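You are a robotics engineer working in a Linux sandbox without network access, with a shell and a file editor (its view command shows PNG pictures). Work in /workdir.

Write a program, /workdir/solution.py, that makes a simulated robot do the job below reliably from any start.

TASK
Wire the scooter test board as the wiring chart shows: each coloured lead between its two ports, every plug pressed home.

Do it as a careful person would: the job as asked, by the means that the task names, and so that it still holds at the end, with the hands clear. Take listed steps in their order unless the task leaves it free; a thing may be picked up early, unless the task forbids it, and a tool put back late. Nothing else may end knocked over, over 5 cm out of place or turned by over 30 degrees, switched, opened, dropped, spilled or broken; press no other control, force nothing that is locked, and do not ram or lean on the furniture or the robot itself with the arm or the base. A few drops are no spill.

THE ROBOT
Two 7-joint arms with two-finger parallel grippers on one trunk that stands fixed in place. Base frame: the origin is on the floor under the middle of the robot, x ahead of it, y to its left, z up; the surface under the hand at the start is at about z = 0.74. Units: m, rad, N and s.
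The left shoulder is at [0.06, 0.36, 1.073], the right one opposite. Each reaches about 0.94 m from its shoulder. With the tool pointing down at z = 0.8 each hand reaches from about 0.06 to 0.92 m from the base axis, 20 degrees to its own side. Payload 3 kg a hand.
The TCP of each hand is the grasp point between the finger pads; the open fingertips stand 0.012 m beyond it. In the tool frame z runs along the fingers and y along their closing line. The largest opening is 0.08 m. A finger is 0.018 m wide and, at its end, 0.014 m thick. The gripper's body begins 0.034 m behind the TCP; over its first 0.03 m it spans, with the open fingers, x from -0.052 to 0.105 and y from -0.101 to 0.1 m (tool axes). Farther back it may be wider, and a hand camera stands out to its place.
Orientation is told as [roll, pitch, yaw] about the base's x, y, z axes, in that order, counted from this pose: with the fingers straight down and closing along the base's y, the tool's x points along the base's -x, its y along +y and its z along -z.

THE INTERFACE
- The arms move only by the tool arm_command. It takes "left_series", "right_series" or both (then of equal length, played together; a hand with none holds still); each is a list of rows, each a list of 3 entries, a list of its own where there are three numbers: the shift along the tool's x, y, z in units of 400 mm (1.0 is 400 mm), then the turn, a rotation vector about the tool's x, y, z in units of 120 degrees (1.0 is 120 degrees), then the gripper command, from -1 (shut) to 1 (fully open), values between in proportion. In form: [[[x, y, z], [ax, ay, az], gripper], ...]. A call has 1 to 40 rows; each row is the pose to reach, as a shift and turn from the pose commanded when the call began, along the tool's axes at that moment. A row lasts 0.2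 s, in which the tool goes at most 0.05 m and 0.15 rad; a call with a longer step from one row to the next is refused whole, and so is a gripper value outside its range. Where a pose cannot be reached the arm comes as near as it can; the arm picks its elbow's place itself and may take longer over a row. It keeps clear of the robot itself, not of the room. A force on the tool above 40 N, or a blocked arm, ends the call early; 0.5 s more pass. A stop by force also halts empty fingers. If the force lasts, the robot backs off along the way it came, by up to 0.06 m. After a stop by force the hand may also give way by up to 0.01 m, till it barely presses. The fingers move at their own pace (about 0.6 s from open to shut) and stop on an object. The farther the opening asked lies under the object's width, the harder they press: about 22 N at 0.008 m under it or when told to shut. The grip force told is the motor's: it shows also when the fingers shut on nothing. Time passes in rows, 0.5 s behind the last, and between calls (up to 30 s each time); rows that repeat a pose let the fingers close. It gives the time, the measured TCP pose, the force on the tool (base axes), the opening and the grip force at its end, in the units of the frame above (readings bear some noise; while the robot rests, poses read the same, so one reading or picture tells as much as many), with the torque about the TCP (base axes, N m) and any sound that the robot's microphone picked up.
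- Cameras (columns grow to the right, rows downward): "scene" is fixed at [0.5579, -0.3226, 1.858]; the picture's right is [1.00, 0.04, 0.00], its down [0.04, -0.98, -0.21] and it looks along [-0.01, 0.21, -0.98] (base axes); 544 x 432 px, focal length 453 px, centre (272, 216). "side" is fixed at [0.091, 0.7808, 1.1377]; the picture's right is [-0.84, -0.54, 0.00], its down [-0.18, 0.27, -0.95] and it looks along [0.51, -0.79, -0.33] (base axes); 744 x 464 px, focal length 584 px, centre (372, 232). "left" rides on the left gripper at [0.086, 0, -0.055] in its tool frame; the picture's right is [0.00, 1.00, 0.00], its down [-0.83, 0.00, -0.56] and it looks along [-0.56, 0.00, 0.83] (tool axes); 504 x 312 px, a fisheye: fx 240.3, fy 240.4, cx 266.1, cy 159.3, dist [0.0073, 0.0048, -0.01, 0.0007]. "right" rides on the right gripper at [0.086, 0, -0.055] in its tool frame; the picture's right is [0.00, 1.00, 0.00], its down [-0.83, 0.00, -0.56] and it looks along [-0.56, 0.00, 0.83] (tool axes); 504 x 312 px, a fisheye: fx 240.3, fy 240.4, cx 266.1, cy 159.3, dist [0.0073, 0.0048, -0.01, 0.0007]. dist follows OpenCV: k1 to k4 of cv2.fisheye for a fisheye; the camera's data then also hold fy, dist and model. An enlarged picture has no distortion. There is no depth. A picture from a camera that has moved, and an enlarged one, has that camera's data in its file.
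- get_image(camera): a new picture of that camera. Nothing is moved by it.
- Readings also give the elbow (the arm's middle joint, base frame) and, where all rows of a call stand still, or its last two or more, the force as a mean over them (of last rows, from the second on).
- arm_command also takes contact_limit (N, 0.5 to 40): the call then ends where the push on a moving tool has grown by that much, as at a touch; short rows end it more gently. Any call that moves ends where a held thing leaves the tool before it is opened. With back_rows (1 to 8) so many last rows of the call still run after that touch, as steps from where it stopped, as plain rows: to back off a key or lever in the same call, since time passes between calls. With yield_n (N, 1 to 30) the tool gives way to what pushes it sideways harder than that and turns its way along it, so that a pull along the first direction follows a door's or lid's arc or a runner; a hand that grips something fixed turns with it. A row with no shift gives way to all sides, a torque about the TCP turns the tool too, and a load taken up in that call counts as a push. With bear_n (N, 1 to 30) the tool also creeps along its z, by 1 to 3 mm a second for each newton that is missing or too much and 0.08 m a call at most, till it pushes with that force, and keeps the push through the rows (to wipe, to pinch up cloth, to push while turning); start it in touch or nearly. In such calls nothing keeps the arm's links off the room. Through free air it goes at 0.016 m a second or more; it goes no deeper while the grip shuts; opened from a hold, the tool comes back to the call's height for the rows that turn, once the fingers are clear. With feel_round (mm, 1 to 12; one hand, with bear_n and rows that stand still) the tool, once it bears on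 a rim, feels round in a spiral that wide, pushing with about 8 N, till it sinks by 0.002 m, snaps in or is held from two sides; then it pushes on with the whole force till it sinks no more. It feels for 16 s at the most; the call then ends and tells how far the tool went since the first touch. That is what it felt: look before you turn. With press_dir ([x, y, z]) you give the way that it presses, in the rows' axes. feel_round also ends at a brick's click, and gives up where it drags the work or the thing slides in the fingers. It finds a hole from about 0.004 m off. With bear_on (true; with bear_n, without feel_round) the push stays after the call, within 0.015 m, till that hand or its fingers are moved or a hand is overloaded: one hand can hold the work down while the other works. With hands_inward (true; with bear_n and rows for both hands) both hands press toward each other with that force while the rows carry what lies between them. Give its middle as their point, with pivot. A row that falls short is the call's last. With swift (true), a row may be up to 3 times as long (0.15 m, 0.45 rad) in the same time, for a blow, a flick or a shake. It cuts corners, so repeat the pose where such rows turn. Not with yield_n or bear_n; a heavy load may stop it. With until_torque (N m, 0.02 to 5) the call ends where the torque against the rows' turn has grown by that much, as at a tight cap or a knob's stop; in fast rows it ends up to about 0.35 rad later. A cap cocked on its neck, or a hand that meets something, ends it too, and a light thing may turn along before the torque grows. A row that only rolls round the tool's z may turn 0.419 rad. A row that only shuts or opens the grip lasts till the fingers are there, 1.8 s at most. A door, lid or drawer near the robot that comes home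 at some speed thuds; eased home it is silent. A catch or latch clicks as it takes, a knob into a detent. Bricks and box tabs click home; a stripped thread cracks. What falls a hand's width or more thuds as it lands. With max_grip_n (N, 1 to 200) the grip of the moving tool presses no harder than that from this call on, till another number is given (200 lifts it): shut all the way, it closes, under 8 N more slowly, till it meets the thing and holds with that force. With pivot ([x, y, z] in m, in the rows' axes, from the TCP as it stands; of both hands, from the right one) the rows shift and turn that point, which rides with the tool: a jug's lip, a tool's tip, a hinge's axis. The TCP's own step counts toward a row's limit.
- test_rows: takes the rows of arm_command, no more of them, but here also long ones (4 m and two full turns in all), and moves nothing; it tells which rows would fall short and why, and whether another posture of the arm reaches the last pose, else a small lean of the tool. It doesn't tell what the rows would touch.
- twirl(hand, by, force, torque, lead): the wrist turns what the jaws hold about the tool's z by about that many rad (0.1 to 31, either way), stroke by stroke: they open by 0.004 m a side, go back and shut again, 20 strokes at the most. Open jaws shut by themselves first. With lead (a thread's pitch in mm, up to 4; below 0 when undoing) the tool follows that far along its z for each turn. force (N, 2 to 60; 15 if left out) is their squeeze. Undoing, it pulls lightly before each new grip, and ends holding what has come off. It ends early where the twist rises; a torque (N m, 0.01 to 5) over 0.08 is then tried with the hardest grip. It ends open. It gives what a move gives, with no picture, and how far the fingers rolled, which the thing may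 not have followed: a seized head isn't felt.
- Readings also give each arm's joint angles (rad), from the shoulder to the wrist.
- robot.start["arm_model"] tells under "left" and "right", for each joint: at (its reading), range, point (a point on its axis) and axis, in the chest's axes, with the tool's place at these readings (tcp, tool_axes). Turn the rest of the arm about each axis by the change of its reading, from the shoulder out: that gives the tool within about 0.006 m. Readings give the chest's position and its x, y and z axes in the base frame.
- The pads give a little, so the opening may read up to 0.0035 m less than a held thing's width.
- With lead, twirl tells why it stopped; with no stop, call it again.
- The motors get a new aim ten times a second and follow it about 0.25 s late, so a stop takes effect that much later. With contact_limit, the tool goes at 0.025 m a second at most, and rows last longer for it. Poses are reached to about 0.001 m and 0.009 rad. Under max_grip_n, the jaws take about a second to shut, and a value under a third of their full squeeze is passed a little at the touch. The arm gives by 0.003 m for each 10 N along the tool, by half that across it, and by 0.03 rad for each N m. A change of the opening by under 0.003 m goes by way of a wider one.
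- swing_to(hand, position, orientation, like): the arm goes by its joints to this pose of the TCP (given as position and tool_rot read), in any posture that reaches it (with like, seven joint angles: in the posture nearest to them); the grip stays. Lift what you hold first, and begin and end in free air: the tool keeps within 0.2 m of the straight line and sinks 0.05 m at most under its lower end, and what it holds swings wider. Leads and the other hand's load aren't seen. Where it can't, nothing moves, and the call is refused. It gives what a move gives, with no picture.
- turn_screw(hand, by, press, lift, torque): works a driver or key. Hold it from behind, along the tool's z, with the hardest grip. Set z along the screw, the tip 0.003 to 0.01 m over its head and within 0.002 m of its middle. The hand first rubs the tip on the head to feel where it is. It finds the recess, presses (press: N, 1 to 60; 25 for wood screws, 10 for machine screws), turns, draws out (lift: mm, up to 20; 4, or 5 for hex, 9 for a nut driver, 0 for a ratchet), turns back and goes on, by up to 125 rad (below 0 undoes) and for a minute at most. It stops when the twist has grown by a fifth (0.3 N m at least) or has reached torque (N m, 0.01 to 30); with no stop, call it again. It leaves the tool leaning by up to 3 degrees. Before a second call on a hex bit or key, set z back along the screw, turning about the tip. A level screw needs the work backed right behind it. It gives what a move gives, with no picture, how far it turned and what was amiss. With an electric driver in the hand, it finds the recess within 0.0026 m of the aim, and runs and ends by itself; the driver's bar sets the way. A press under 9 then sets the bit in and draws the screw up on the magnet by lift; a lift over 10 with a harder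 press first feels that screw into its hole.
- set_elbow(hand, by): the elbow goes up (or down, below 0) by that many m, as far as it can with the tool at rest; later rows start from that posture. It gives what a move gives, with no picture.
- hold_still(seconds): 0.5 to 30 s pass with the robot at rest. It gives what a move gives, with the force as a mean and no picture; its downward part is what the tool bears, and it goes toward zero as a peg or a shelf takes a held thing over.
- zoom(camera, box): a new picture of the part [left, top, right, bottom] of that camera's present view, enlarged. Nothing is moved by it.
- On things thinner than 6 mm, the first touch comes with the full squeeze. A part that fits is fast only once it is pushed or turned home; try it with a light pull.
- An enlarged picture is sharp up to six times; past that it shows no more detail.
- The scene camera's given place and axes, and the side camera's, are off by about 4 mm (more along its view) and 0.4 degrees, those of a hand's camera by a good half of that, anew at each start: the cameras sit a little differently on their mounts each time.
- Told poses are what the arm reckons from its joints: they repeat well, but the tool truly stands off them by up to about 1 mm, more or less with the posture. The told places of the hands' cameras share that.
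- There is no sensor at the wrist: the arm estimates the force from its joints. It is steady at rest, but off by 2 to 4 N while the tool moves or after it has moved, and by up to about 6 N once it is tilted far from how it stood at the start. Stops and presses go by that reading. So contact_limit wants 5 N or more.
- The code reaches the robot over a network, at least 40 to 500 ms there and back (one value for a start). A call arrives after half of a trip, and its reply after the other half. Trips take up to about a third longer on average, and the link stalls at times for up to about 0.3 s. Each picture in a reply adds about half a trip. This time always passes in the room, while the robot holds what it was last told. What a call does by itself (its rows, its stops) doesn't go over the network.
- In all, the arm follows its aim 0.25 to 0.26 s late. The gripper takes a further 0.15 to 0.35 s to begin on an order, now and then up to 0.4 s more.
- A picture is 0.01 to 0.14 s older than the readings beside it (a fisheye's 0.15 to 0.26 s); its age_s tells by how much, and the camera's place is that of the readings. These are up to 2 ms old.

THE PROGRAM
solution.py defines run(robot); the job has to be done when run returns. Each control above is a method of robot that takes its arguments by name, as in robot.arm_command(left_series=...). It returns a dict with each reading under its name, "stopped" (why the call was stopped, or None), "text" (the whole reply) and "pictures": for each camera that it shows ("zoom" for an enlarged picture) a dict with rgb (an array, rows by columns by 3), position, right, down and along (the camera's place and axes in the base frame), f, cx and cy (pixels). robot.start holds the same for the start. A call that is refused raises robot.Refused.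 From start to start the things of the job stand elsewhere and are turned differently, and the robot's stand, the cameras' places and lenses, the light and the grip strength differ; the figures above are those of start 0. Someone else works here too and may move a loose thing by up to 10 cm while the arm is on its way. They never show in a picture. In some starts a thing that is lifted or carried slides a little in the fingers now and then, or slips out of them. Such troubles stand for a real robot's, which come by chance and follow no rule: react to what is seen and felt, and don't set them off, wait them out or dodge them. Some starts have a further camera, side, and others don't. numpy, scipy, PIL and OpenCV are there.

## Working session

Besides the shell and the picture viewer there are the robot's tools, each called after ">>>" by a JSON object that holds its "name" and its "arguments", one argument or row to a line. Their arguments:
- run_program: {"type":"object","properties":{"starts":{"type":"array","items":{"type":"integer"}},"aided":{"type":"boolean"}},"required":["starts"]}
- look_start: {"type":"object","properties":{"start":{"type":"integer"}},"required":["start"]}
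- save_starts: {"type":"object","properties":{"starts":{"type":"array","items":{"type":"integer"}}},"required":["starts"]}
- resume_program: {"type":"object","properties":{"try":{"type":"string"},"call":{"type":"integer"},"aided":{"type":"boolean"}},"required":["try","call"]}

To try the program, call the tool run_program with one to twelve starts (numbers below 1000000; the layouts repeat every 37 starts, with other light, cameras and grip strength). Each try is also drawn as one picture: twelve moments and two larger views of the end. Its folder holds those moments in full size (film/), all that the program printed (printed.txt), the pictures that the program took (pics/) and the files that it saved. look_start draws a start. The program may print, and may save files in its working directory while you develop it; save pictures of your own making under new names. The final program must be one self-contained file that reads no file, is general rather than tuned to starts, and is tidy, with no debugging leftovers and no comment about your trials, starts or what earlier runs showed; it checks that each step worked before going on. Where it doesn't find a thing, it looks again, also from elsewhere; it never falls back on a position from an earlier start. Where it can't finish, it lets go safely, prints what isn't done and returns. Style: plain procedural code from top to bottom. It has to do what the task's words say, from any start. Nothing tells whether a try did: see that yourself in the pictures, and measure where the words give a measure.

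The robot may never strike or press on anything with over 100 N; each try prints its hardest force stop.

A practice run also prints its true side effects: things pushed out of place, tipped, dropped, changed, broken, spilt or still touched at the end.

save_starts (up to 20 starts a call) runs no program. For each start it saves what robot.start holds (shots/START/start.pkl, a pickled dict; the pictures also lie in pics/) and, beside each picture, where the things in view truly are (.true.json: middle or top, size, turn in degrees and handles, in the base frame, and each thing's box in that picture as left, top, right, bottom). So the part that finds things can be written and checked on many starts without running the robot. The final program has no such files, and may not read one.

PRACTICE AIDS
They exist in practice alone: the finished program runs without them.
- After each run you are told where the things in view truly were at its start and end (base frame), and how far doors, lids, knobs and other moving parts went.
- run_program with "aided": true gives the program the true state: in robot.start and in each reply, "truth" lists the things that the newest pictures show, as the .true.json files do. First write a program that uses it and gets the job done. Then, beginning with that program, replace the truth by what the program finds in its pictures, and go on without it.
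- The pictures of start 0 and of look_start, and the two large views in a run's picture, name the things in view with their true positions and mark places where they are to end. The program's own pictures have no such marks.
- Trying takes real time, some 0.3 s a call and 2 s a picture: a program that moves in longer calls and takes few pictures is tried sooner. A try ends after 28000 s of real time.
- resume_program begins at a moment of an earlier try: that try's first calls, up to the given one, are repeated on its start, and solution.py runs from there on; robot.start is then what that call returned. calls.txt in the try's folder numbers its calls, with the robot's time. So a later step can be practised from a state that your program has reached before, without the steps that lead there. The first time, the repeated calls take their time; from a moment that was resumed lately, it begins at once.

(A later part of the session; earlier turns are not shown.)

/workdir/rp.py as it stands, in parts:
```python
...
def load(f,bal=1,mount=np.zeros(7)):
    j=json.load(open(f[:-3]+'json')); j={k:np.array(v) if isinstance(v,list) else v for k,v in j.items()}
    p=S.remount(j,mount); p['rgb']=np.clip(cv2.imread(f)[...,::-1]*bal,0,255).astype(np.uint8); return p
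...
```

View /workdir/v/a.png

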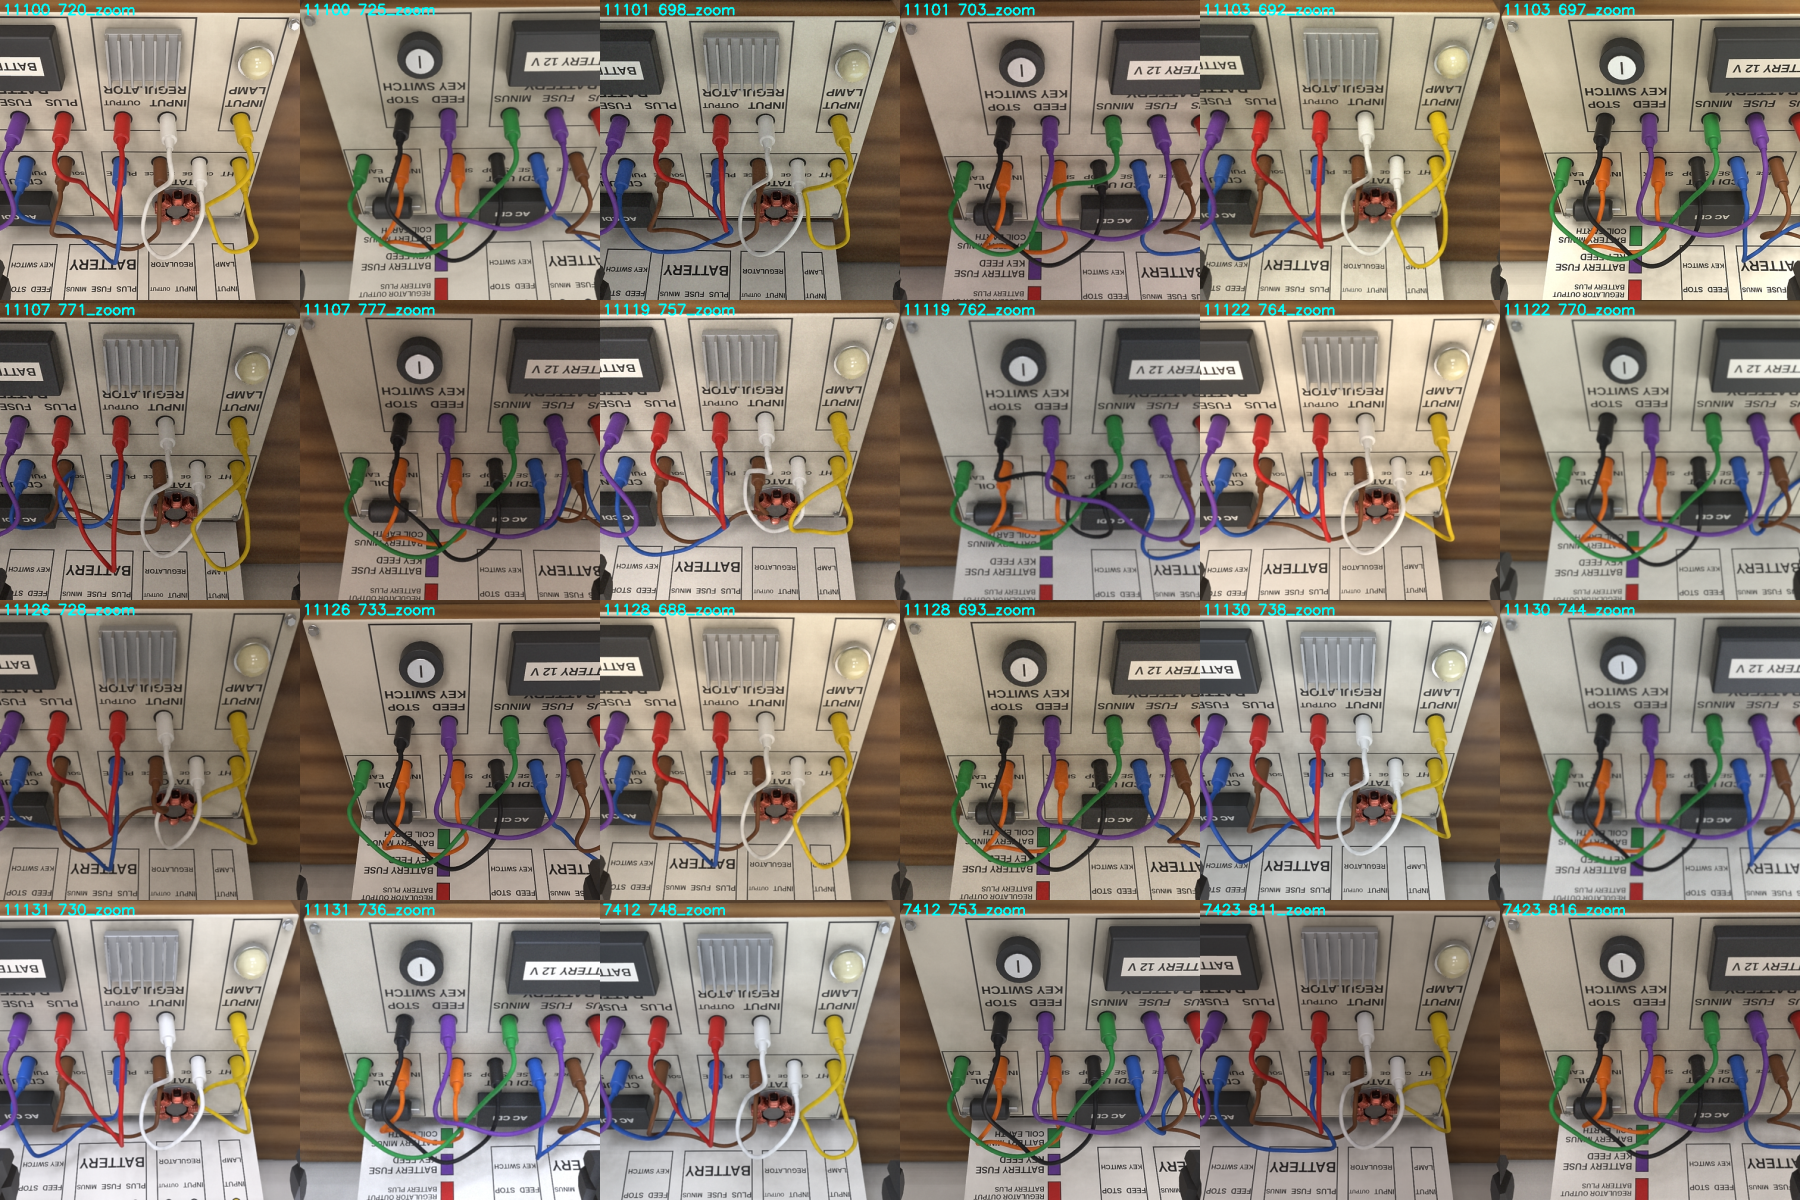

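```bash
cd /workdir; grep -h -E "grasp [a-z]+ (left|right).*None" runs/036_*/log.txt | wc -l; grep -E "out of reach|thud|force on the tool (above|over|exce)" runs/036_*/log.txt | cut -c1-230; echo; sed -n '/^\[10[0-9] /,/^\[215 /p' runs/036_start7423/log.txt | grep -v "fit spot\|fit hang " | cut -c1-220 | head -80; python3 - <<'E'
import pickle,glob,numpy as np
np.set_printoptions(precision=2,suppress=True,linewidth=200)
for f in sorted(glob.glob('runs/036*/data.pkl')):
    D=pickle.load(open(f,'rb'))
    for i,c in enumerate(D['calls']):
        for h in ('left','right'):
            if abs(c[h+'_tool_rot'][1]+0.73)<0.08 and c[h+'_width']<0.005 and abs(c[h+'_position'][2]-1.154)<0.01: print(f,i,h,c[h+'_joint angles'],c[h+'_position'],c[h+'_tool_rot'])
E
```

```text
120
runs/036_start11100/log.txt:[274 514s 950r]     None ['left hand out of reach, approached as far as the arm can: row 1'] ('left', [0.5075, 0.0853, 1.2186], [-2.7, 0.1, 3.3], 0.04, [0.757, -0.325, -0.396, 2.224, 0.929, 1.03, -0.068
runs/036_start11100/log.txt:[275 515s 951r]     None ['left hand out of reach, approached as far as the arm can: row 1'] ('left', [0.5076, 0.0853, 1.2186], [-2.6, 0.2, 3.3], 0.04, [0.757, -0.325, -0.396, 2.224, 0.929, 1.03, -0.068
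runs/036_start11100/log.txt:[276 516s 952r]     None ['left hand out of reach, approached as far as the arm can: row 1'] ('left', [0.5076, 0.0853, 1.2186], [-2.5, 0.2, 3.0], 0.04, [0.757, -0.325, -0.396, 2.224, 0.929, 1.03, -0.068
runs/036_start11101/log.txt:[448 893s 1705r]     None ['left hand out of reach, approached as far as the arm can: row 1'] ('left', [0.546, 0.0553, 1.1203], [-2.7, -0.5, -3.1], 0.0501, [1.545, -0.187, -1.108, 2.199, 0.883, 0.84, -1
runs/036_start11101/log.txt:[472 936s 1792r]     None ['left hand out of reach, approached as far as the arm can: row 1'] ('left', [0.5452, 0.0547, 1.1197], [-1.5, -0.6, -3.2], 0.0498, [1.52, -0.182, -1.084, 2.204, 0.892, 0.838, -
runs/036_start11101/log.txt:[583 1161s 2256r]     None ['right hand out of reach, approached as far as the arm can: row 1'] ('right', [0.5076, -0.1549, 1.2187], [0.1, -1.8, -0.4], 0.04, [0.553, -0.367, -0.361, 2.251, 0.899, 1.171,
runs/036_start11101/log.txt:[584 1162s 2257r]     None ['right hand out of reach, approached as far as the arm can: row 1'] ('right', [0.5076, -0.1549, 1.2187], [0.1, -1.8, 0.1], 0.04, [0.553, -0.367, -0.361, 2.251, 0.899, 1.171, 
runs/036_start11101/log.txt:[585 1163s 2259r]     None ['right hand out of reach, approached as far as the arm can: row 1'] ('right', [0.5076, -0.1549, 1.2186], [-0.2, -1.7, 0.3], 0.04, [0.553, -0.367, -0.361, 2.251, 0.899, 1.171,
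runs/036_start11103/log.txt:[185 339s 663r]     None ['heard: thud'] ('right', [0.5948, -0.2202, 1.1845], [0.7, -0.7, 2.4], 0.0505, [-0.012, -0.056, -0.016, 2.007, 0.983, 1.379, 1.237])
runs/036_start11103/log.txt:[203 368s 722r]     None ['left hand out of reach, approached as far as the arm can: row 1'] ('left', [0.5958, 0.0302, 1.1205], [0.0, -0.3, 1.1], 0.0499, [2.34, -0.246, -1.869, 2.016, 0.791, 0.82, -1.64
runs/036_start11103/log.txt:[448 827s 1670r]     None ['heard: thud'] ('right', [0.5953, -0.22, 1.1848], [0.3, 0.0, 1.4], 0.0505, [0.056, -0.052, -0.082, 2.004, 0.983, 1.381, 1.236])
runs/036_start11107/log.txt:[51 106s 176r]     None ['right hand out of reach, approached as far as the arm can: row 1'] ('right', [0.4729, -0.1286, 1.2226], [-1.2, 1.0, -0.2], 0.04, [0.482, -0.45, -0.218, 2.339, 0.941, 1.126, -0.
runs/036_start11107/log.txt:[52 107s 177r]     None ['right hand out of reach, approached as far as the arm can: row 1'] ('right', [0.4729, -0.1286, 1.2226], [-1.3, 1.0, -0.1], 0.04, [0.482, -0.45, -0.218, 2.339, 0.941, 1.126, -0.
runs/036_start11107/log.txt:[53 108s 180r]     None ['right hand out of reach, approached as far as the arm can: row 1'] ('right', [0.4729, -0.1286, 1.2226], [-1.4, 0.9, -0.1], 0.04, [0.482, -0.45, -0.218, 2.339, 0.941, 1.126, -0.
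runs/036_start11107/log.txt:[192 394s 715r]     None ['left hand out of reach, approached as far as the arm can: row 1'] ('left', [0.4726, 0.1078, 1.2202], [-1.3, 0.4, 0.2], 0.04, [0.517, -0.431, -0.202, 2.332, 0.956, 1.089, -0.08
runs/036_start11107/log.txt:[193 396s 717r]     None ['left hand out of reach, approached as far as the arm can: row 1'] ('left', [0.4726, 0.1078, 1.2202], [-1.3, 0.1, -0.1], 0.04, [0.517, -0.431, -0.202, 2.332, 0.956, 1.089, -0.0
runs/036_start11107/log.txt:[194 397s 718r]     None ['left hand out of reach, approached as far as the arm can: row 1'] ('left', [0.4726, 0.1078, 1.2202], [-1.6, 0.3, 0.4], 0.04, [0.517, -0.431, -0.202, 2.332, 0.956, 1.089, -0.08
runs/036_start11107/log.txt:[420 868s 1606r]     None ['left hand out of reach, approached as far as the arm can: row 1'] ('left', [0.5109, 0.0811, 1.1199], [0.2, 1.7, 1.7], 0.0496, [0.86, -0.223, -0.476, 2.323, 0.951, 0.902, -1.7
runs/036_start11107/log.txt:[427 882s 1633r]     None ['heard: thud'] ('right', [0.5092, -0.1706, 1.1843], [-3.0, 1.7, -0.3], 0.0496, [-0.058, -0.314, 0.133, 2.281, 1.049, 1.307, 1.264])
runs/036_start11107/log.txt:[520 1070s 2010r]     None ['left hand out of reach, approached as far as the arm can: row 1'] ('left', [0.5104, 0.0815, 1.1201], [-1.6, 0.0, 2.6], 0.0499, [1.196, -0.297, -0.775, 2.34, 0.84, 0.815, -1.
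runs/036_start11107/log.txt:[521 1071s 2013r]     None ['left hand out of reach, approached as far as the arm can: row 1'] ('left', [0.5107, 0.0816, 1.1197], [-1.9, 1.0, 1.6], 0.0499, [0.803, -0.222, -0.417, 2.325, 0.96, 0.902, -1
runs/036_start11107/log.txt:[531 1092s 2061r]     None ['right hand out of reach, approached as far as the arm can: row 1'] ('right', [0.4718, -0.1279, 1.2225], [-2.5, 0.8, -0.8], 0.04, [0.702, -0.483, -0.394, 2.347, 0.85, 1.059, 
runs/036_start11107/log.txt:[532 1094s 2064r]     None ['right hand out of reach, approached as far as the arm can: row 1'] ('right', [0.4718, -0.1277, 1.2225], [-2.7, -0.4, -0.3], 0.04, [0.387, -0.442, -0.14, 2.332, 0.969, 1.162,
runs/036_start11107/log.txt:[595 1224s 2351r]     None ['left hand out of reach, approached as far as the arm can: row 1'] ('left', [0.4724, 0.1109, 1.219], [-0.3, 0.9, 1.6], 0.0397, [0.456, -0.426, -0.162, 2.33, 0.976, 1.117, -0.
runs/036_start11119/log.txt:[122 276s 513r]     None ['heard: thud'] ('left', [0.5991, 0.1503, 1.1846], [1.9, -0.1, -0.4], 0.0496, [0.257, -0.037, -0.136, 1.995, 1.012, 1.255, 1.311])
runs/036_start11119/log.txt:[359 804s 1491r]     None ['heard: thud'] ('left', [0.5996, 0.1504, 1.1844], [-0.6, -1.5, 0.2], 0.0499, [0.321, -0.035, -0.202, 1.995, 1.019, 1.26, 1.307])
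runs/036_start11119/log.txt:[509 1140s 2162r]     None ['heard: thud'] ('right', [0.5993, -0.1706, 1.185], [-0.4, -1.0, 0.1], 0.0496, [0.192, -0.04, -0.115, 1.995, 1.004, 1.295, 1.292])
runs/036_start11122/log.txt:[180 342s 674r]     None ['left hand out of reach, approached as far as the arm can: row 1'] ('left', [0.5067, 0.1342, 1.2186], [-1.4, -3.0, 0.3], 0.0397, [0.576, -0.351, -0.337, 2.243, 0.913, 1.147, -0
runs/036_start11122/log.txt:[181 343s 676r]     None ['left hand out of reach, approached as far as the arm can: row 1'] ('left', [0.5067, 0.1341, 1.2186], [-1.8, -3.2, 0.4], 0.0397, [0.576, -0.351, -0.337, 2.243, 0.913, 1.147, -0
runs/036_start11122/log.txt:[182 344s 678r]     None ['left hand out of reach, approached as far as the arm can: row 1'] ('left', [0.5067, 0.1342, 1.2186], [-1.9, -2.8, 0.3], 0.0397, [0.576, -0.351, -0.337, 2.243, 0.913, 1.147, -0
runs/036_start11122/log.txt:[263 496s 957r]     None ['heard: thud'] ('left', [0.5447, 0.1743, 1.1846], [-1.9, -2.9, 0.4], 0.0505, [-0.182, -0.215, 0.236, 2.178, 1.056, 1.318, 1.25])
runs/036_start11122/log.txt:[281 525s 1006r]     None ['right hand out of reach, approached as far as the arm can: row 1'] ('right', [0.5443, -0.0754, 1.119], [-1.4, 1.1, 0.3], 0.0496, [1.34, -0.18, -0.951, 2.224, 0.906, 0.881, -1
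runs/036_start11122/log.txt:[416 791s 1536r]     None ['heard: thud'] ('right', [0.544, -0.1451, 1.1837], [-1.4, 0.2, -1.5], 0.0496, [0.063, -0.199, 0.077, 2.18, 1.051, 1.237, 1.29])
runs/036_start11122/log.txt:[432 817s 1592r]     None ['left hand out of reach, approached as far as the arm can: row 1'] ('left', [0.5449, 0.1055, 1.1201], [-2.5, -2.0, 0.7], 0.05, [1.257, -0.216, -0.925, 2.246, 0.864, 0.913, -1.
runs/036_start11126/log.txt:[125 215s 429r]     None ['heard: thud'] ('left', [0.6007, 0.1742, 1.1846], [-1.7, -0.5, 1.3], 0.0496, [0.201, -0.037, -0.133, 1.993, 1.011, 1.302, 1.285])
runs/036_start11126/log.txt:[141 238s 484r]     None ['right hand out of reach, approached as far as the arm can: row 1'] ('right', [0.5996, -0.0755, 1.1201], [-1.5, -0.6, -1.2], 0.0496, [2.225, -0.162, -1.868, 2.039, 0.86, 0.93, 
runs/036_start11126/log.txt:[341 582s 1119r]     None ['heard: thud'] ('left', [0.5993, 0.1752, 1.1846], [-1.3, 0.0, 0.1], 0.0496, [-0.066, -0.044, 0.129, 2.0, 1.019, 1.304, 1.279])
runs/036_start11126/log.txt:[484 832s 1729r]     None ['heard: thud'] ('right', [0.5991, -0.145, 1.1846], [-0.1, -1.3, -0.2], 0.0495, [0.19, -0.033, -0.063, 1.995, 1.026, 1.251, 1.311])
runs/036_start11128/log.txt:[175 327s 646r]     None ['left hand out of reach, approached as far as the arm can: row 1'] ('left', [0.5073, 0.0839, 1.2181], [3.1, 1.8, -1.0], 0.0396, [0.822, -0.33, -0.45, 2.222, 0.906, 1.021, -0.05
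runs/036_start11128/log.txt:[176 328s 648r]     None ['left hand out of reach, approached as far as the arm can: row 1'] ('left', [0.5073, 0.0839, 1.2181], [3.5, 1.7, -0.9], 0.0396, [0.822, -0.33, -0.45, 2.222, 0.906, 1.021, -0.05
runs/036_start11128/log.txt:[177 329s 650r]     None ['left hand out of reach, approached as far as the arm can: row 1'] ('left', [0.5073, 0.0839, 1.2181], [3.2, 1.9, -0.6], 0.0396, [0.822, -0.33, -0.45, 2.222, 0.906, 1.021, -0.05
runs/036_start11128/log.txt:[438 809s 1638r]     None ['left hand out of reach, approached as far as the arm can: row 1'] ('left', [0.5449, 0.055, 1.1202], [1.1, 0.8, -3.4], 0.0497, [1.442, -0.157, -1.016, 2.199, 0.916, 0.86, -1.7
runs/036_start11128/log.txt:[463 849s 1723r]     None ['left hand out of reach, approached as far as the arm can: row 1'] ('left', [0.5449, 0.0554, 1.1202], [2.9, -0.7, -1.7], 0.0495, [1.658, -0.26, -1.197, 2.218, 0.803, 0.78, -1.
runs/036_start11128/log.txt:[464 850s 1725r]     None ['left hand out of reach, approached as far as the arm can: row 1'] ('left', [0.545, 0.0559, 1.12], [1.6, 1.8, -1.6], 0.0495, [1.527, -0.19, -1.089, 2.208, 0.885, 0.833, -1.714
runs/036_start11130/log.txt:[2 5s 5r]     None ['left hand out of reach, approached as far as the arm can: row 9 (row 9: the arm is stretched; short by 0.016 m and 0.017 rad)'] ('left', [0.6596, -0.0661, 0.966], [-0.6, 1.2, -1.1],
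runs/036_start11130/log.txt:[497 890s 1798r]     None ['heard: thud'] ('right', [0.5992, -0.22, 1.1839], [-1.7, -1.2, 1.1], 0.0506, [0.017, -0.045, -0.044, 1.998, 0.984, 1.37, 1.237])
runs/036_start11131/log.txt:[209 444s 767r]     None ['heard: thud'] ('right', [0.6004, -0.1951, 1.185], [-1.0, 2.4, -3.1], 0.0496, [-0.031, -0.038, 0.054, 1.99, 0.998, 1.342, 1.265])
runs/036_start11131/log.txt:[348 745s 1346r]     None ['heard: thud'] ('left', [0.6003, 0.1254, 1.1844], [0.0, -1.3, -0.6], 0.0504, [0.232, -0.024, -0.063, 1.988, 1.04, 1.216, 1.323])
runs/036_start11131/log.txt:[492 1054s 1958r]     None ['heard: thud'] ('right', [0.6012, -0.1947, 1.1846], [-0.9, 1.8, -3.3], 0.0496, [0.127, -0.037, -0.101, 1.99, 0.995, 1.339, 1.265])
runs/036_start7412/log.txt:[178 316s 650r]     None ['left hand out of reach, approached as far as the arm can: row 1'] ('left', [0.5076, 0.0844, 1.2196], [2.1, 0.7, 0.5], 0.0395, [0.841, -0.337, -0.463, 2.225, 0.897, 1.005, -0.05
runs/036_start7412/log.txt:[179 317s 653r]     None ['left hand out of reach, approached as far as the arm can: row 1'] ('left', [0.5076, 0.0844, 1.2196], [2.1, 0.9, 0.2], 0.0395, [0.841, -0.337, -0.463, 2.225, 0.897, 1.005, -0.05
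runs/036_start7412/log.txt:[180 318s 654r]     None ['left hand out of reach, approached as far as the arm can: row 1'] ('left', [0.5076, 0.0844, 1.2196], [2.3, 1.1, 0.3], 0.0395, [0.841, -0.337, -0.463, 2.225, 0.897, 1.005, -0.05
runs/036_start7412/log.txt:[404 705s 1426r]     None ['heard: thud'] ('right', [0.5445, -0.1948, 1.1837], [-0.2, -1.0, -2.3], 0.0504, [-0.07, -0.211, 0.093, 2.178, 1.016, 1.332, 1.248])
runs/036_start7412/log.txt:[420 729s 1488r]     None ['left hand out of reach, approached as far as the arm can: row 1'] ('left', [0.5445, 0.056, 1.1202], [5.0, -0.4, -0.3], 0.0496, [1.478, -0.178, -1.044, 2.208, 0.899, 0.838, -1.
runs/036_start7412/log.txt:[493 864s 1789r]     None ['right hand out of reach, approached as far as the arm can: row 1'] ('right', [0.5072, -0.1513, 1.219], [-1.7, -0.4, 0.8], 0.0398, [0.609, -0.372, -0.4, 2.251, 0.883, 1.155, -0
runs/036_start7412/log.txt:[494 865s 1790r]     None ['right hand out of reach, approached as far as the arm can: row 1'] ('right', [0.5072, -0.1513, 1.219], [-1.9, -0.2, 0.8], 0.0398, [0.609, -0.372, -0.4, 2.251, 0.883, 1.155, -0
runs/036_start7412/log.txt:[495 866s 1792r]     None ['right hand out of reach, approached as far as the arm can: row 1'] ('right', [0.5072, -0.1513, 1.219], [-2.1, -0.2, 0.8], 0.0398, [0.609, -0.372, -0.4, 2.251, 0.883, 1.155, -0
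runs/036_start7412/log.txt:[511 889s 1841r]     None ['left hand out of reach, approached as far as the arm can: row 10 (row 10: joint 5 at its end (1 is at the shoulder); short by 0.013 m and 0.14 rad)'] ('left', [0.5187, -0.0249
runs/036_start7412/log.txt:[512 890s 1843r]     None ['left hand out of reach, approached as far as the arm can: row 2 (row 2: joint 5 at its end (1 is at the shoulder); short by 0.011 m and 0.07 rad)'] ('left', [0.5219, -0.0283, 
runs/036_start7412/log.txt:[513 891s 1845r]     None ['left hand out of reach, approached as far as the arm can: row 2 (row 2: joint 5 at its end (1 is at the shoulder); short by 0.012 m and 0.07 rad)'] ('left', [0.5254, -0.0312, 
runs/036_start7412/log.txt:[514 892s 1846r]     None ['left hand out of reach, approached as far as the arm can: row 1 (row 1: joint 5 at its end (1 is at the shoulder); short by 0.003 m and 0.017 rad)'] ('left', [0.527, -0.0329, 
runs/036_start7412/log.txt:[541 944s 1972r]     None ['right hand out of reach, approached as far as the arm can: row 1'] ('right', [0.5647, -0.0463, 0.9848], [-1.9, -0.2, -1.1], 0.0398, [-0.503, 0.311, 0.941, 2.208, 1.157, 0.696,
runs/036_start7423/log.txt:[49 88s 150r]     None ['right hand out of reach, approached as far as the arm can: row 1'] ('right', [0.4722, -0.0795, 1.2184], [0.8, 1.4, -2.5], 0.0396, [0.583, -0.405, -0.197, 2.318, 0.969, 1.023, -0.
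runs/036_start7423/log.txt:[50 89s 152r]     None ['right hand out of reach, approached as far as the arm can: row 1'] ('right', [0.4722, -0.0795, 1.2184], [0.7, 1.2, -2.4], 0.0396, [0.583, -0.405, -0.197, 2.318, 0.969, 1.023, -0.
runs/036_start7423/log.txt:[51 90s 154r]     None ['right hand out of reach, approached as far as the arm can: row 1'] ('right', [0.4722, -0.0795, 1.2184], [0.8, 1.4, -2.5], 0.0396, [0.583, -0.405, -0.197, 2.318, 0.969, 1.023, -0.
runs/036_start7423/log.txt:[199 328s 660r]     None ['heard: thud'] ('left', [0.5101, 0.1468, 1.184], [-0.9, 0.6, 0.8], 0.0504, [0.33, -0.314, -0.122, 2.264, 0.874, 1.15, -1.721])
runs/036_start7423/log.txt:[285 473s 939r]     None ['right hand out of reach, approached as far as the arm can: row 1'] ('right', [0.5096, -0.0512, 1.1197], [1.1, -0.2, -3.4], 0.0496, [1.405, -0.298, -0.909, 2.32, 0.826, 0.742, -
runs/036_start7423/log.txt:[286 474s 941r]     None ['right hand out of reach, approached as far as the arm can: row 1'] ('right', [0.5094, -0.051, 1.1197], [2.8, 0.7, -3.4], 0.0496, [1.166, -0.229, -0.695, 2.307, 0.923, 0.806, -1
runs/036_start7423/log.txt:[408 687s 1388r]     None ['right hand out of reach, approached as far as the arm can: row 1'] ('right', [0.5099, -0.0526, 1.1194], [1.4, 0.5, -2.4], 0.0498, [1.321, -0.272, -0.838, 2.318, 0.871, 0.766, 
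runs/036_start7423/log.txt:[409 688s 1390r]     None ['right hand out of reach, approached as far as the arm can: row 1'] ('right', [0.5106, -0.0532, 1.1194], [0.6, 1.2, -4.1], 0.0498, [0.805, -0.185, -0.367, 2.299, 1.011, 0.871, 
runs/036_start7423/log.txt:[482 816s 1679r]     None ['right hand out of reach, approached as far as the arm can: row 1'] ('right', [0.4716, -0.0783, 1.2188], [2.2, 1.2, -4.4], 0.0398, [0.497, -0.396, -0.124, 2.311, 0.993, 1.054, 
runs/036_start7423/log.txt:[554 940s 1939r]     None ['left hand out of reach, approached as far as the arm can: row 1'] ('left', [0.5105, 0.1305, 1.1202], [-1.1, 0.0, 1.4], 0.0498, [0.99, -0.323, -0.689, 2.37, 0.827, 0.915, -1.76
runs/036_start7423/log.txt:[555 941s 1941r]     None ['left hand out of reach, approached as far as the arm can: row 1'] ('left', [0.5106, 0.1309, 1.1198], [-0.8, -0.2, 1.0], 0.0498, [0.6, -0.255, -0.339, 2.356, 0.942, 1.004, -1.8
runs/036_start7423/log.txt:[564 954s 1967r]     None ['heard: thud'] ('right', [0.51, -0.1208, 1.1843], [0.0, 1.9, -3.3], 0.0496, [0.11, -0.29, 0.096, 2.274, 1.08, 1.19, 1.318])
runs/036_start7423/log.txt:[692 1178s 2477r]     None ['right hand out of reach, approached as far as the arm can: row 1'] ('right', [0.4709, -0.0794, 1.2189], [1.7, -0.2, -3.1], 0.0396, [0.745, -0.428, -0.33, 2.327, 0.908, 0.977,
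runs/036_start7423/log.txt:[693 1179s 2479r]     None ['right hand out of reach, approached as far as the arm can: row 1'] ('right', [0.4709, -0.0793, 1.2189], [1.5, 0.2, -3.0], 0.0396, [0.745, -0.428, -0.33, 2.327, 0.908, 0.977, 
runs/036_start7423/log.txt:[694 1180s 2480r]     None ['right hand out of reach, approached as far as the arm can: row 1'] ('right', [0.4709, -0.0794, 1.2189], [1.5, 0.4, -3.1], 0.0396, [0.745, -0.428, -0.33, 2.327, 0.908, 0.977, 
runs/036_start7423/log.txt:[708 1199s 2521r]     None ['left hand out of reach, approached as far as the arm can: row 1'] ('left', [0.5102, 0.1308, 1.1206], [-1.1, -0.3, 0.4], 0.0496, [0.824, -0.29, -0.539, 2.365, 0.878, 0.953, -1
runs/036_start7423/log.txt:[709 1200s 2522r]     None ['left hand out of reach, approached as far as the arm can: row 1'] ('left', [0.5102, 0.1308, 1.1206], [-1.1, -0.3, 0.5], 0.0496, [0.824, -0.29, -0.539, 2.365, 0.878, 0.953, -1
runs/036_start7423/log.txt:[710 1201s 2523r]     None ['left hand out of reach, approached as far as the arm can: row 1'] ('left', [0.5102, 0.1308, 1.1206], [-1.2, -0.3, 0.5], 0.0496, [0.824, -0.29, -0.539, 2.365, 0.878, 0.953, -1

[104 179s 375r] swing [0.14, -0.67, 0.164, 2.653, 0.113, 1.152, 0.223]
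[104 179s 375r] step brown {'left': None, 'right': None} [2, 4]
[107 181s 383r] spot brown 0.60 0.0 1 [-0.1648 -0.4874 -0.0162]
[108 181s 387r] spot brown 0.30 0.6 21 [ 0.031  -0.4619 -0.017 ]
[109 181s 391r] spot brown 0.36 0.0 1 [ 0.0397 -0.2419 -0.0172]
[110 181s 394r] spot brown 0.48 0.0 1 [ 0.1212 -0.1308  0.0056]
[113 189s 402r] spot brown 0.98 0.7 21 [-0.1204  0.3989 -0.0167]
[114 189s 405r] spot brown 0.36 9.6 43 [-0.1632  0.1528 -0.0175]
[115 189s 408r] spot brown 0.49 1.1 43 [0.1191 0.1279 0.0042]
[116 189s 411r] spot brown 0.42 1.1 43 [-0.1652  0.3806 -0.0173]
[119 196s 419r] spot brown 0.63 0.0 1 [0.1204 0.1839 0.0065]
[120 196s 423r] spot brown 0.49 0.0 1 [0.1175 0.1811 0.0068]
[121 196s 426r] spot brown 0.46 3.2 27 [-0.121   0.3991 -0.0168]
[122 196s 429r] spot brown 0.96 1.8 43 [ 0.2002  0.3984 -0.0178]
[125 203s 438r] spot brown 0.63 0.9 6 [ 0.1209 -0.1324  0.0059]
[126 203s 442r] spot brown 0.56 0.0 1 [ 0.1212 -0.162   0.0056]
[127 203s 445r] spot brown 0.29 0.0 1 [ 0.0341 -0.4862 -0.0166]
[128 203s 449r] spot brown 0.31 0.0 1 [ 0.0393 -0.2418 -0.018 ]
[139 226s 475r] swing [-0.112, -0.716, -0.037, 2.688, -0.023, 1.168, -0.127]
[150 243s 498r] swing [0.136, -0.67, 0.169, 2.651, 0.113, 1.155, 0.225]
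[150 243s 498r] MISHAP brown the lead is not to be seen where it can be taken
[156 251s 506r] step brown {'left': None, 'right': None} [2, 4]
[159 254s 515r] spot brown 0.55 0.0 1 [-0.1649 -0.4873 -0.016 ]
[160 254s 518r] spot brown 0.32 0.0 1 [ 0.0317 -0.4875 -0.0171]
[161 254s 522r] spot brown 0.31 0.0 1 [ 0.0921 -0.2104 -0.0176]
[162 254s 525r] spot brown 0.52 0.0 1 [ 0.2568 -0.2205 -0.0176]
[165 261s 532r] spot brown 0.96 2.7 27 [-0.1204  0.3993 -0.0167]
[166 261s 535r] spot brown 0.43 16.8 43 [-0.1653  0.153  -0.0174]
[167 261s 538r] spot brown 0.61 0.0 1 [0.116  0.0985 0.0081]
[168 261s 542r] spot brown 0.52 0.0 1 [0.1078 0.0852 0.0041]
[168 261s 542r] plug cost 0.17
[168 261s 542r] grasp brown left 0.17 [-0.1214  0.3992 -0.0095] 10 None 0.022
[170 270s 548r] fit table brown 0.97 [0.98 1.01] moved [-0.   0.  -0.6] 3 deg 
[173 276s 553r] down -0.0002 [0.0, -0.1, 0.8]
[174 277s 555r] in hand left [-0.2432  7.9397] 100.4 deg 0.0116
[175 281s 562r] step brown {'left': 'cross', 'right': None} [2, 4]
[180 288s 584r] fit cross brown 0.80 [1.05 1.01 0.48] moved [ 0.9 -0.7 -0.4] 1 deg 
[180 288s 584r] in hand left [-0.4525  8.7472] 100.9 deg 0.0116
[182 293s 590r] in hand right [ 0.3661 24.1079] 0.5 deg 0.012
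[184 296s 593r] step brown {'left': None, 'right': 'along'} [2, 4]
[188 298s 604r] moved 0.0000
[191 302s 624r] fit hang2 brown 0.94 [1.19 0.7 ] moved [-0.4  0.5 -0.2] 1 deg 
[191 302s 624r] hanging [-0.0076 -0.0001  0.0007] [ 0.011   0.0536 -0.9985]
[196 317s 633r] in hand left [-0.2513  3.6311] 104.1 deg 0.0116
[196 317s 633r] step brown {'left': 'cross', 'right': 'along'} [2, 4]
[197 321s 643r] MISHAP brown the left hand has lost its hold
[197 321s 643r] step brown {'left': 'cable', 'right': 'along'} [2, 4]
[199 328s 660r]     None ['heard: thud'] ('left', [0.5101, 0.1468, 1.184], [-0.9, 0.6, 0.8], 0.0504, [0.33, -0.314, -0.122, 2.264, 0.874, 1.15, -1.721])
[200 329s 662r] step brown {'left': None, 'right': 'along'} [2, 4]
[204 332s 673r] moved 0.0287
[206 332s 681r] moved 0.0328
[208 332s 685r] moved 0.0000
[211 342s 696r] fit hang2 brown 1.30 [1.39 1.22] moved [ 0.3 -0.4 -0.1] 0 deg 
[211 342s 696r] hanging [-0.003   0.0079 -0.0016] [ 0.0424  0.0482 -0.9979]
[214 350s 703r] in hand left [-0.3789  3.1999] 104.1 deg 0.0116
[214 350s 703r] step brown {'left': 'cross', 'right': 'along'} [2, 4]
[217 354s 720r] fit along brown 0.73 [1.13 0.47] moved [-0.2  0.9  0.7] 2 deg 
[217 354s 720r] in hand right [ 0.5772 23.4027] 2.3 deg 0.012
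[218 354s 724r] socket 4 [0.103  0.1033]
[221 362s 739r]     stopped in row 8 (right hand): it sank and bears again, or is held from two sides; the commanded pose is now t ['the right tool went since the first touch: [-0.0002, 0.0, -0.0073]'] ('right', [0.5528,
[222 364s 745r] insert 4 [ 1.2184  0.3023 -3.6001] [-6.0, -7.6, 23.1] snap [True, False]
[224 369s 753r] step brown {'left': 'cross', 'right': None} [2]
[229 375s 768r] fit cross brown 0.75 [0.86 1.13 0.38] moved [0.6 0.5 0.8] 0 deg 
[229 375s 768r] in hand left [-0.6557  2.3408] 104.0 deg 0.0116
[232 381s 774r] in hand right [ 0.6733 24.9083] 0.0 deg 0.012
[234 384s 779r] step brown {'left': None, 'right': 'along'} [2]
[237 388s 793r] fit along brown 0.70 [0.99 0.51] moved [0.4 0.4 0.2] 1 deg 
[237 388s 793r] in hand right [ 0.258  24.6867] 0.9 deg 0.012
[238 388s 796r] socket 2 [ 0.243  -0.0241]
[240 396s 806r]     stopped in row 8 (right hand): it sank and bears again, or is held from two sides; the commanded pose is now t ['the right tool went since the first touch: [0.0001, -0.0001, -0.0067]'] ('right', [0.55
[241 398s 811r] insert 2 [ 2.0648  0.2659 -3.6841] [-7.0, -8.2, 23.4] snap [True, False]
[245 407s 821r] step blue {'left': None, 'right': None} [3, 5]
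[248 410s 829r] spot blue 1.38 26.4 43 [-0.1097 -0.413  -0.0169]
[249 410s 832r] spot blue 1.10 26.3 43 [ 0.2091 -0.3772 -0.0175]
[249 410s 833r] plug cost inf
[249 410s 833r] pinch cost 1.05
[249 410s 833r] grasp blue right 1.05 [-0.0157 -0.412  -0.0115] None (0.219, np.float64(90.0)) 0.023
[251 416s 838r] cable blue 0.93 [ 0.0001  0.0005 -0.    ]
[254 422s 842r] down -0.0004 [1.2, 1.9, -1.8]
[255 423s 844r] drag 1.00 [-0.0534 -0.3022 -0.0115]
runs/036_start11107/data.pkl 333 right [0.108, -0.565, -0.154, 2.693, -0.192, 0.281, 0.265] [0.5339, -0.3713, 1.1534] [0.129, -0.723, -0.201]
runs/036_start7412/data.pkl 314 right [0.051, -0.379, -0.162, 2.538, 0.084, 0.253, -0.157] [0.5852, -0.4207, 1.1542] [0.033, -0.729, -0.053]
```

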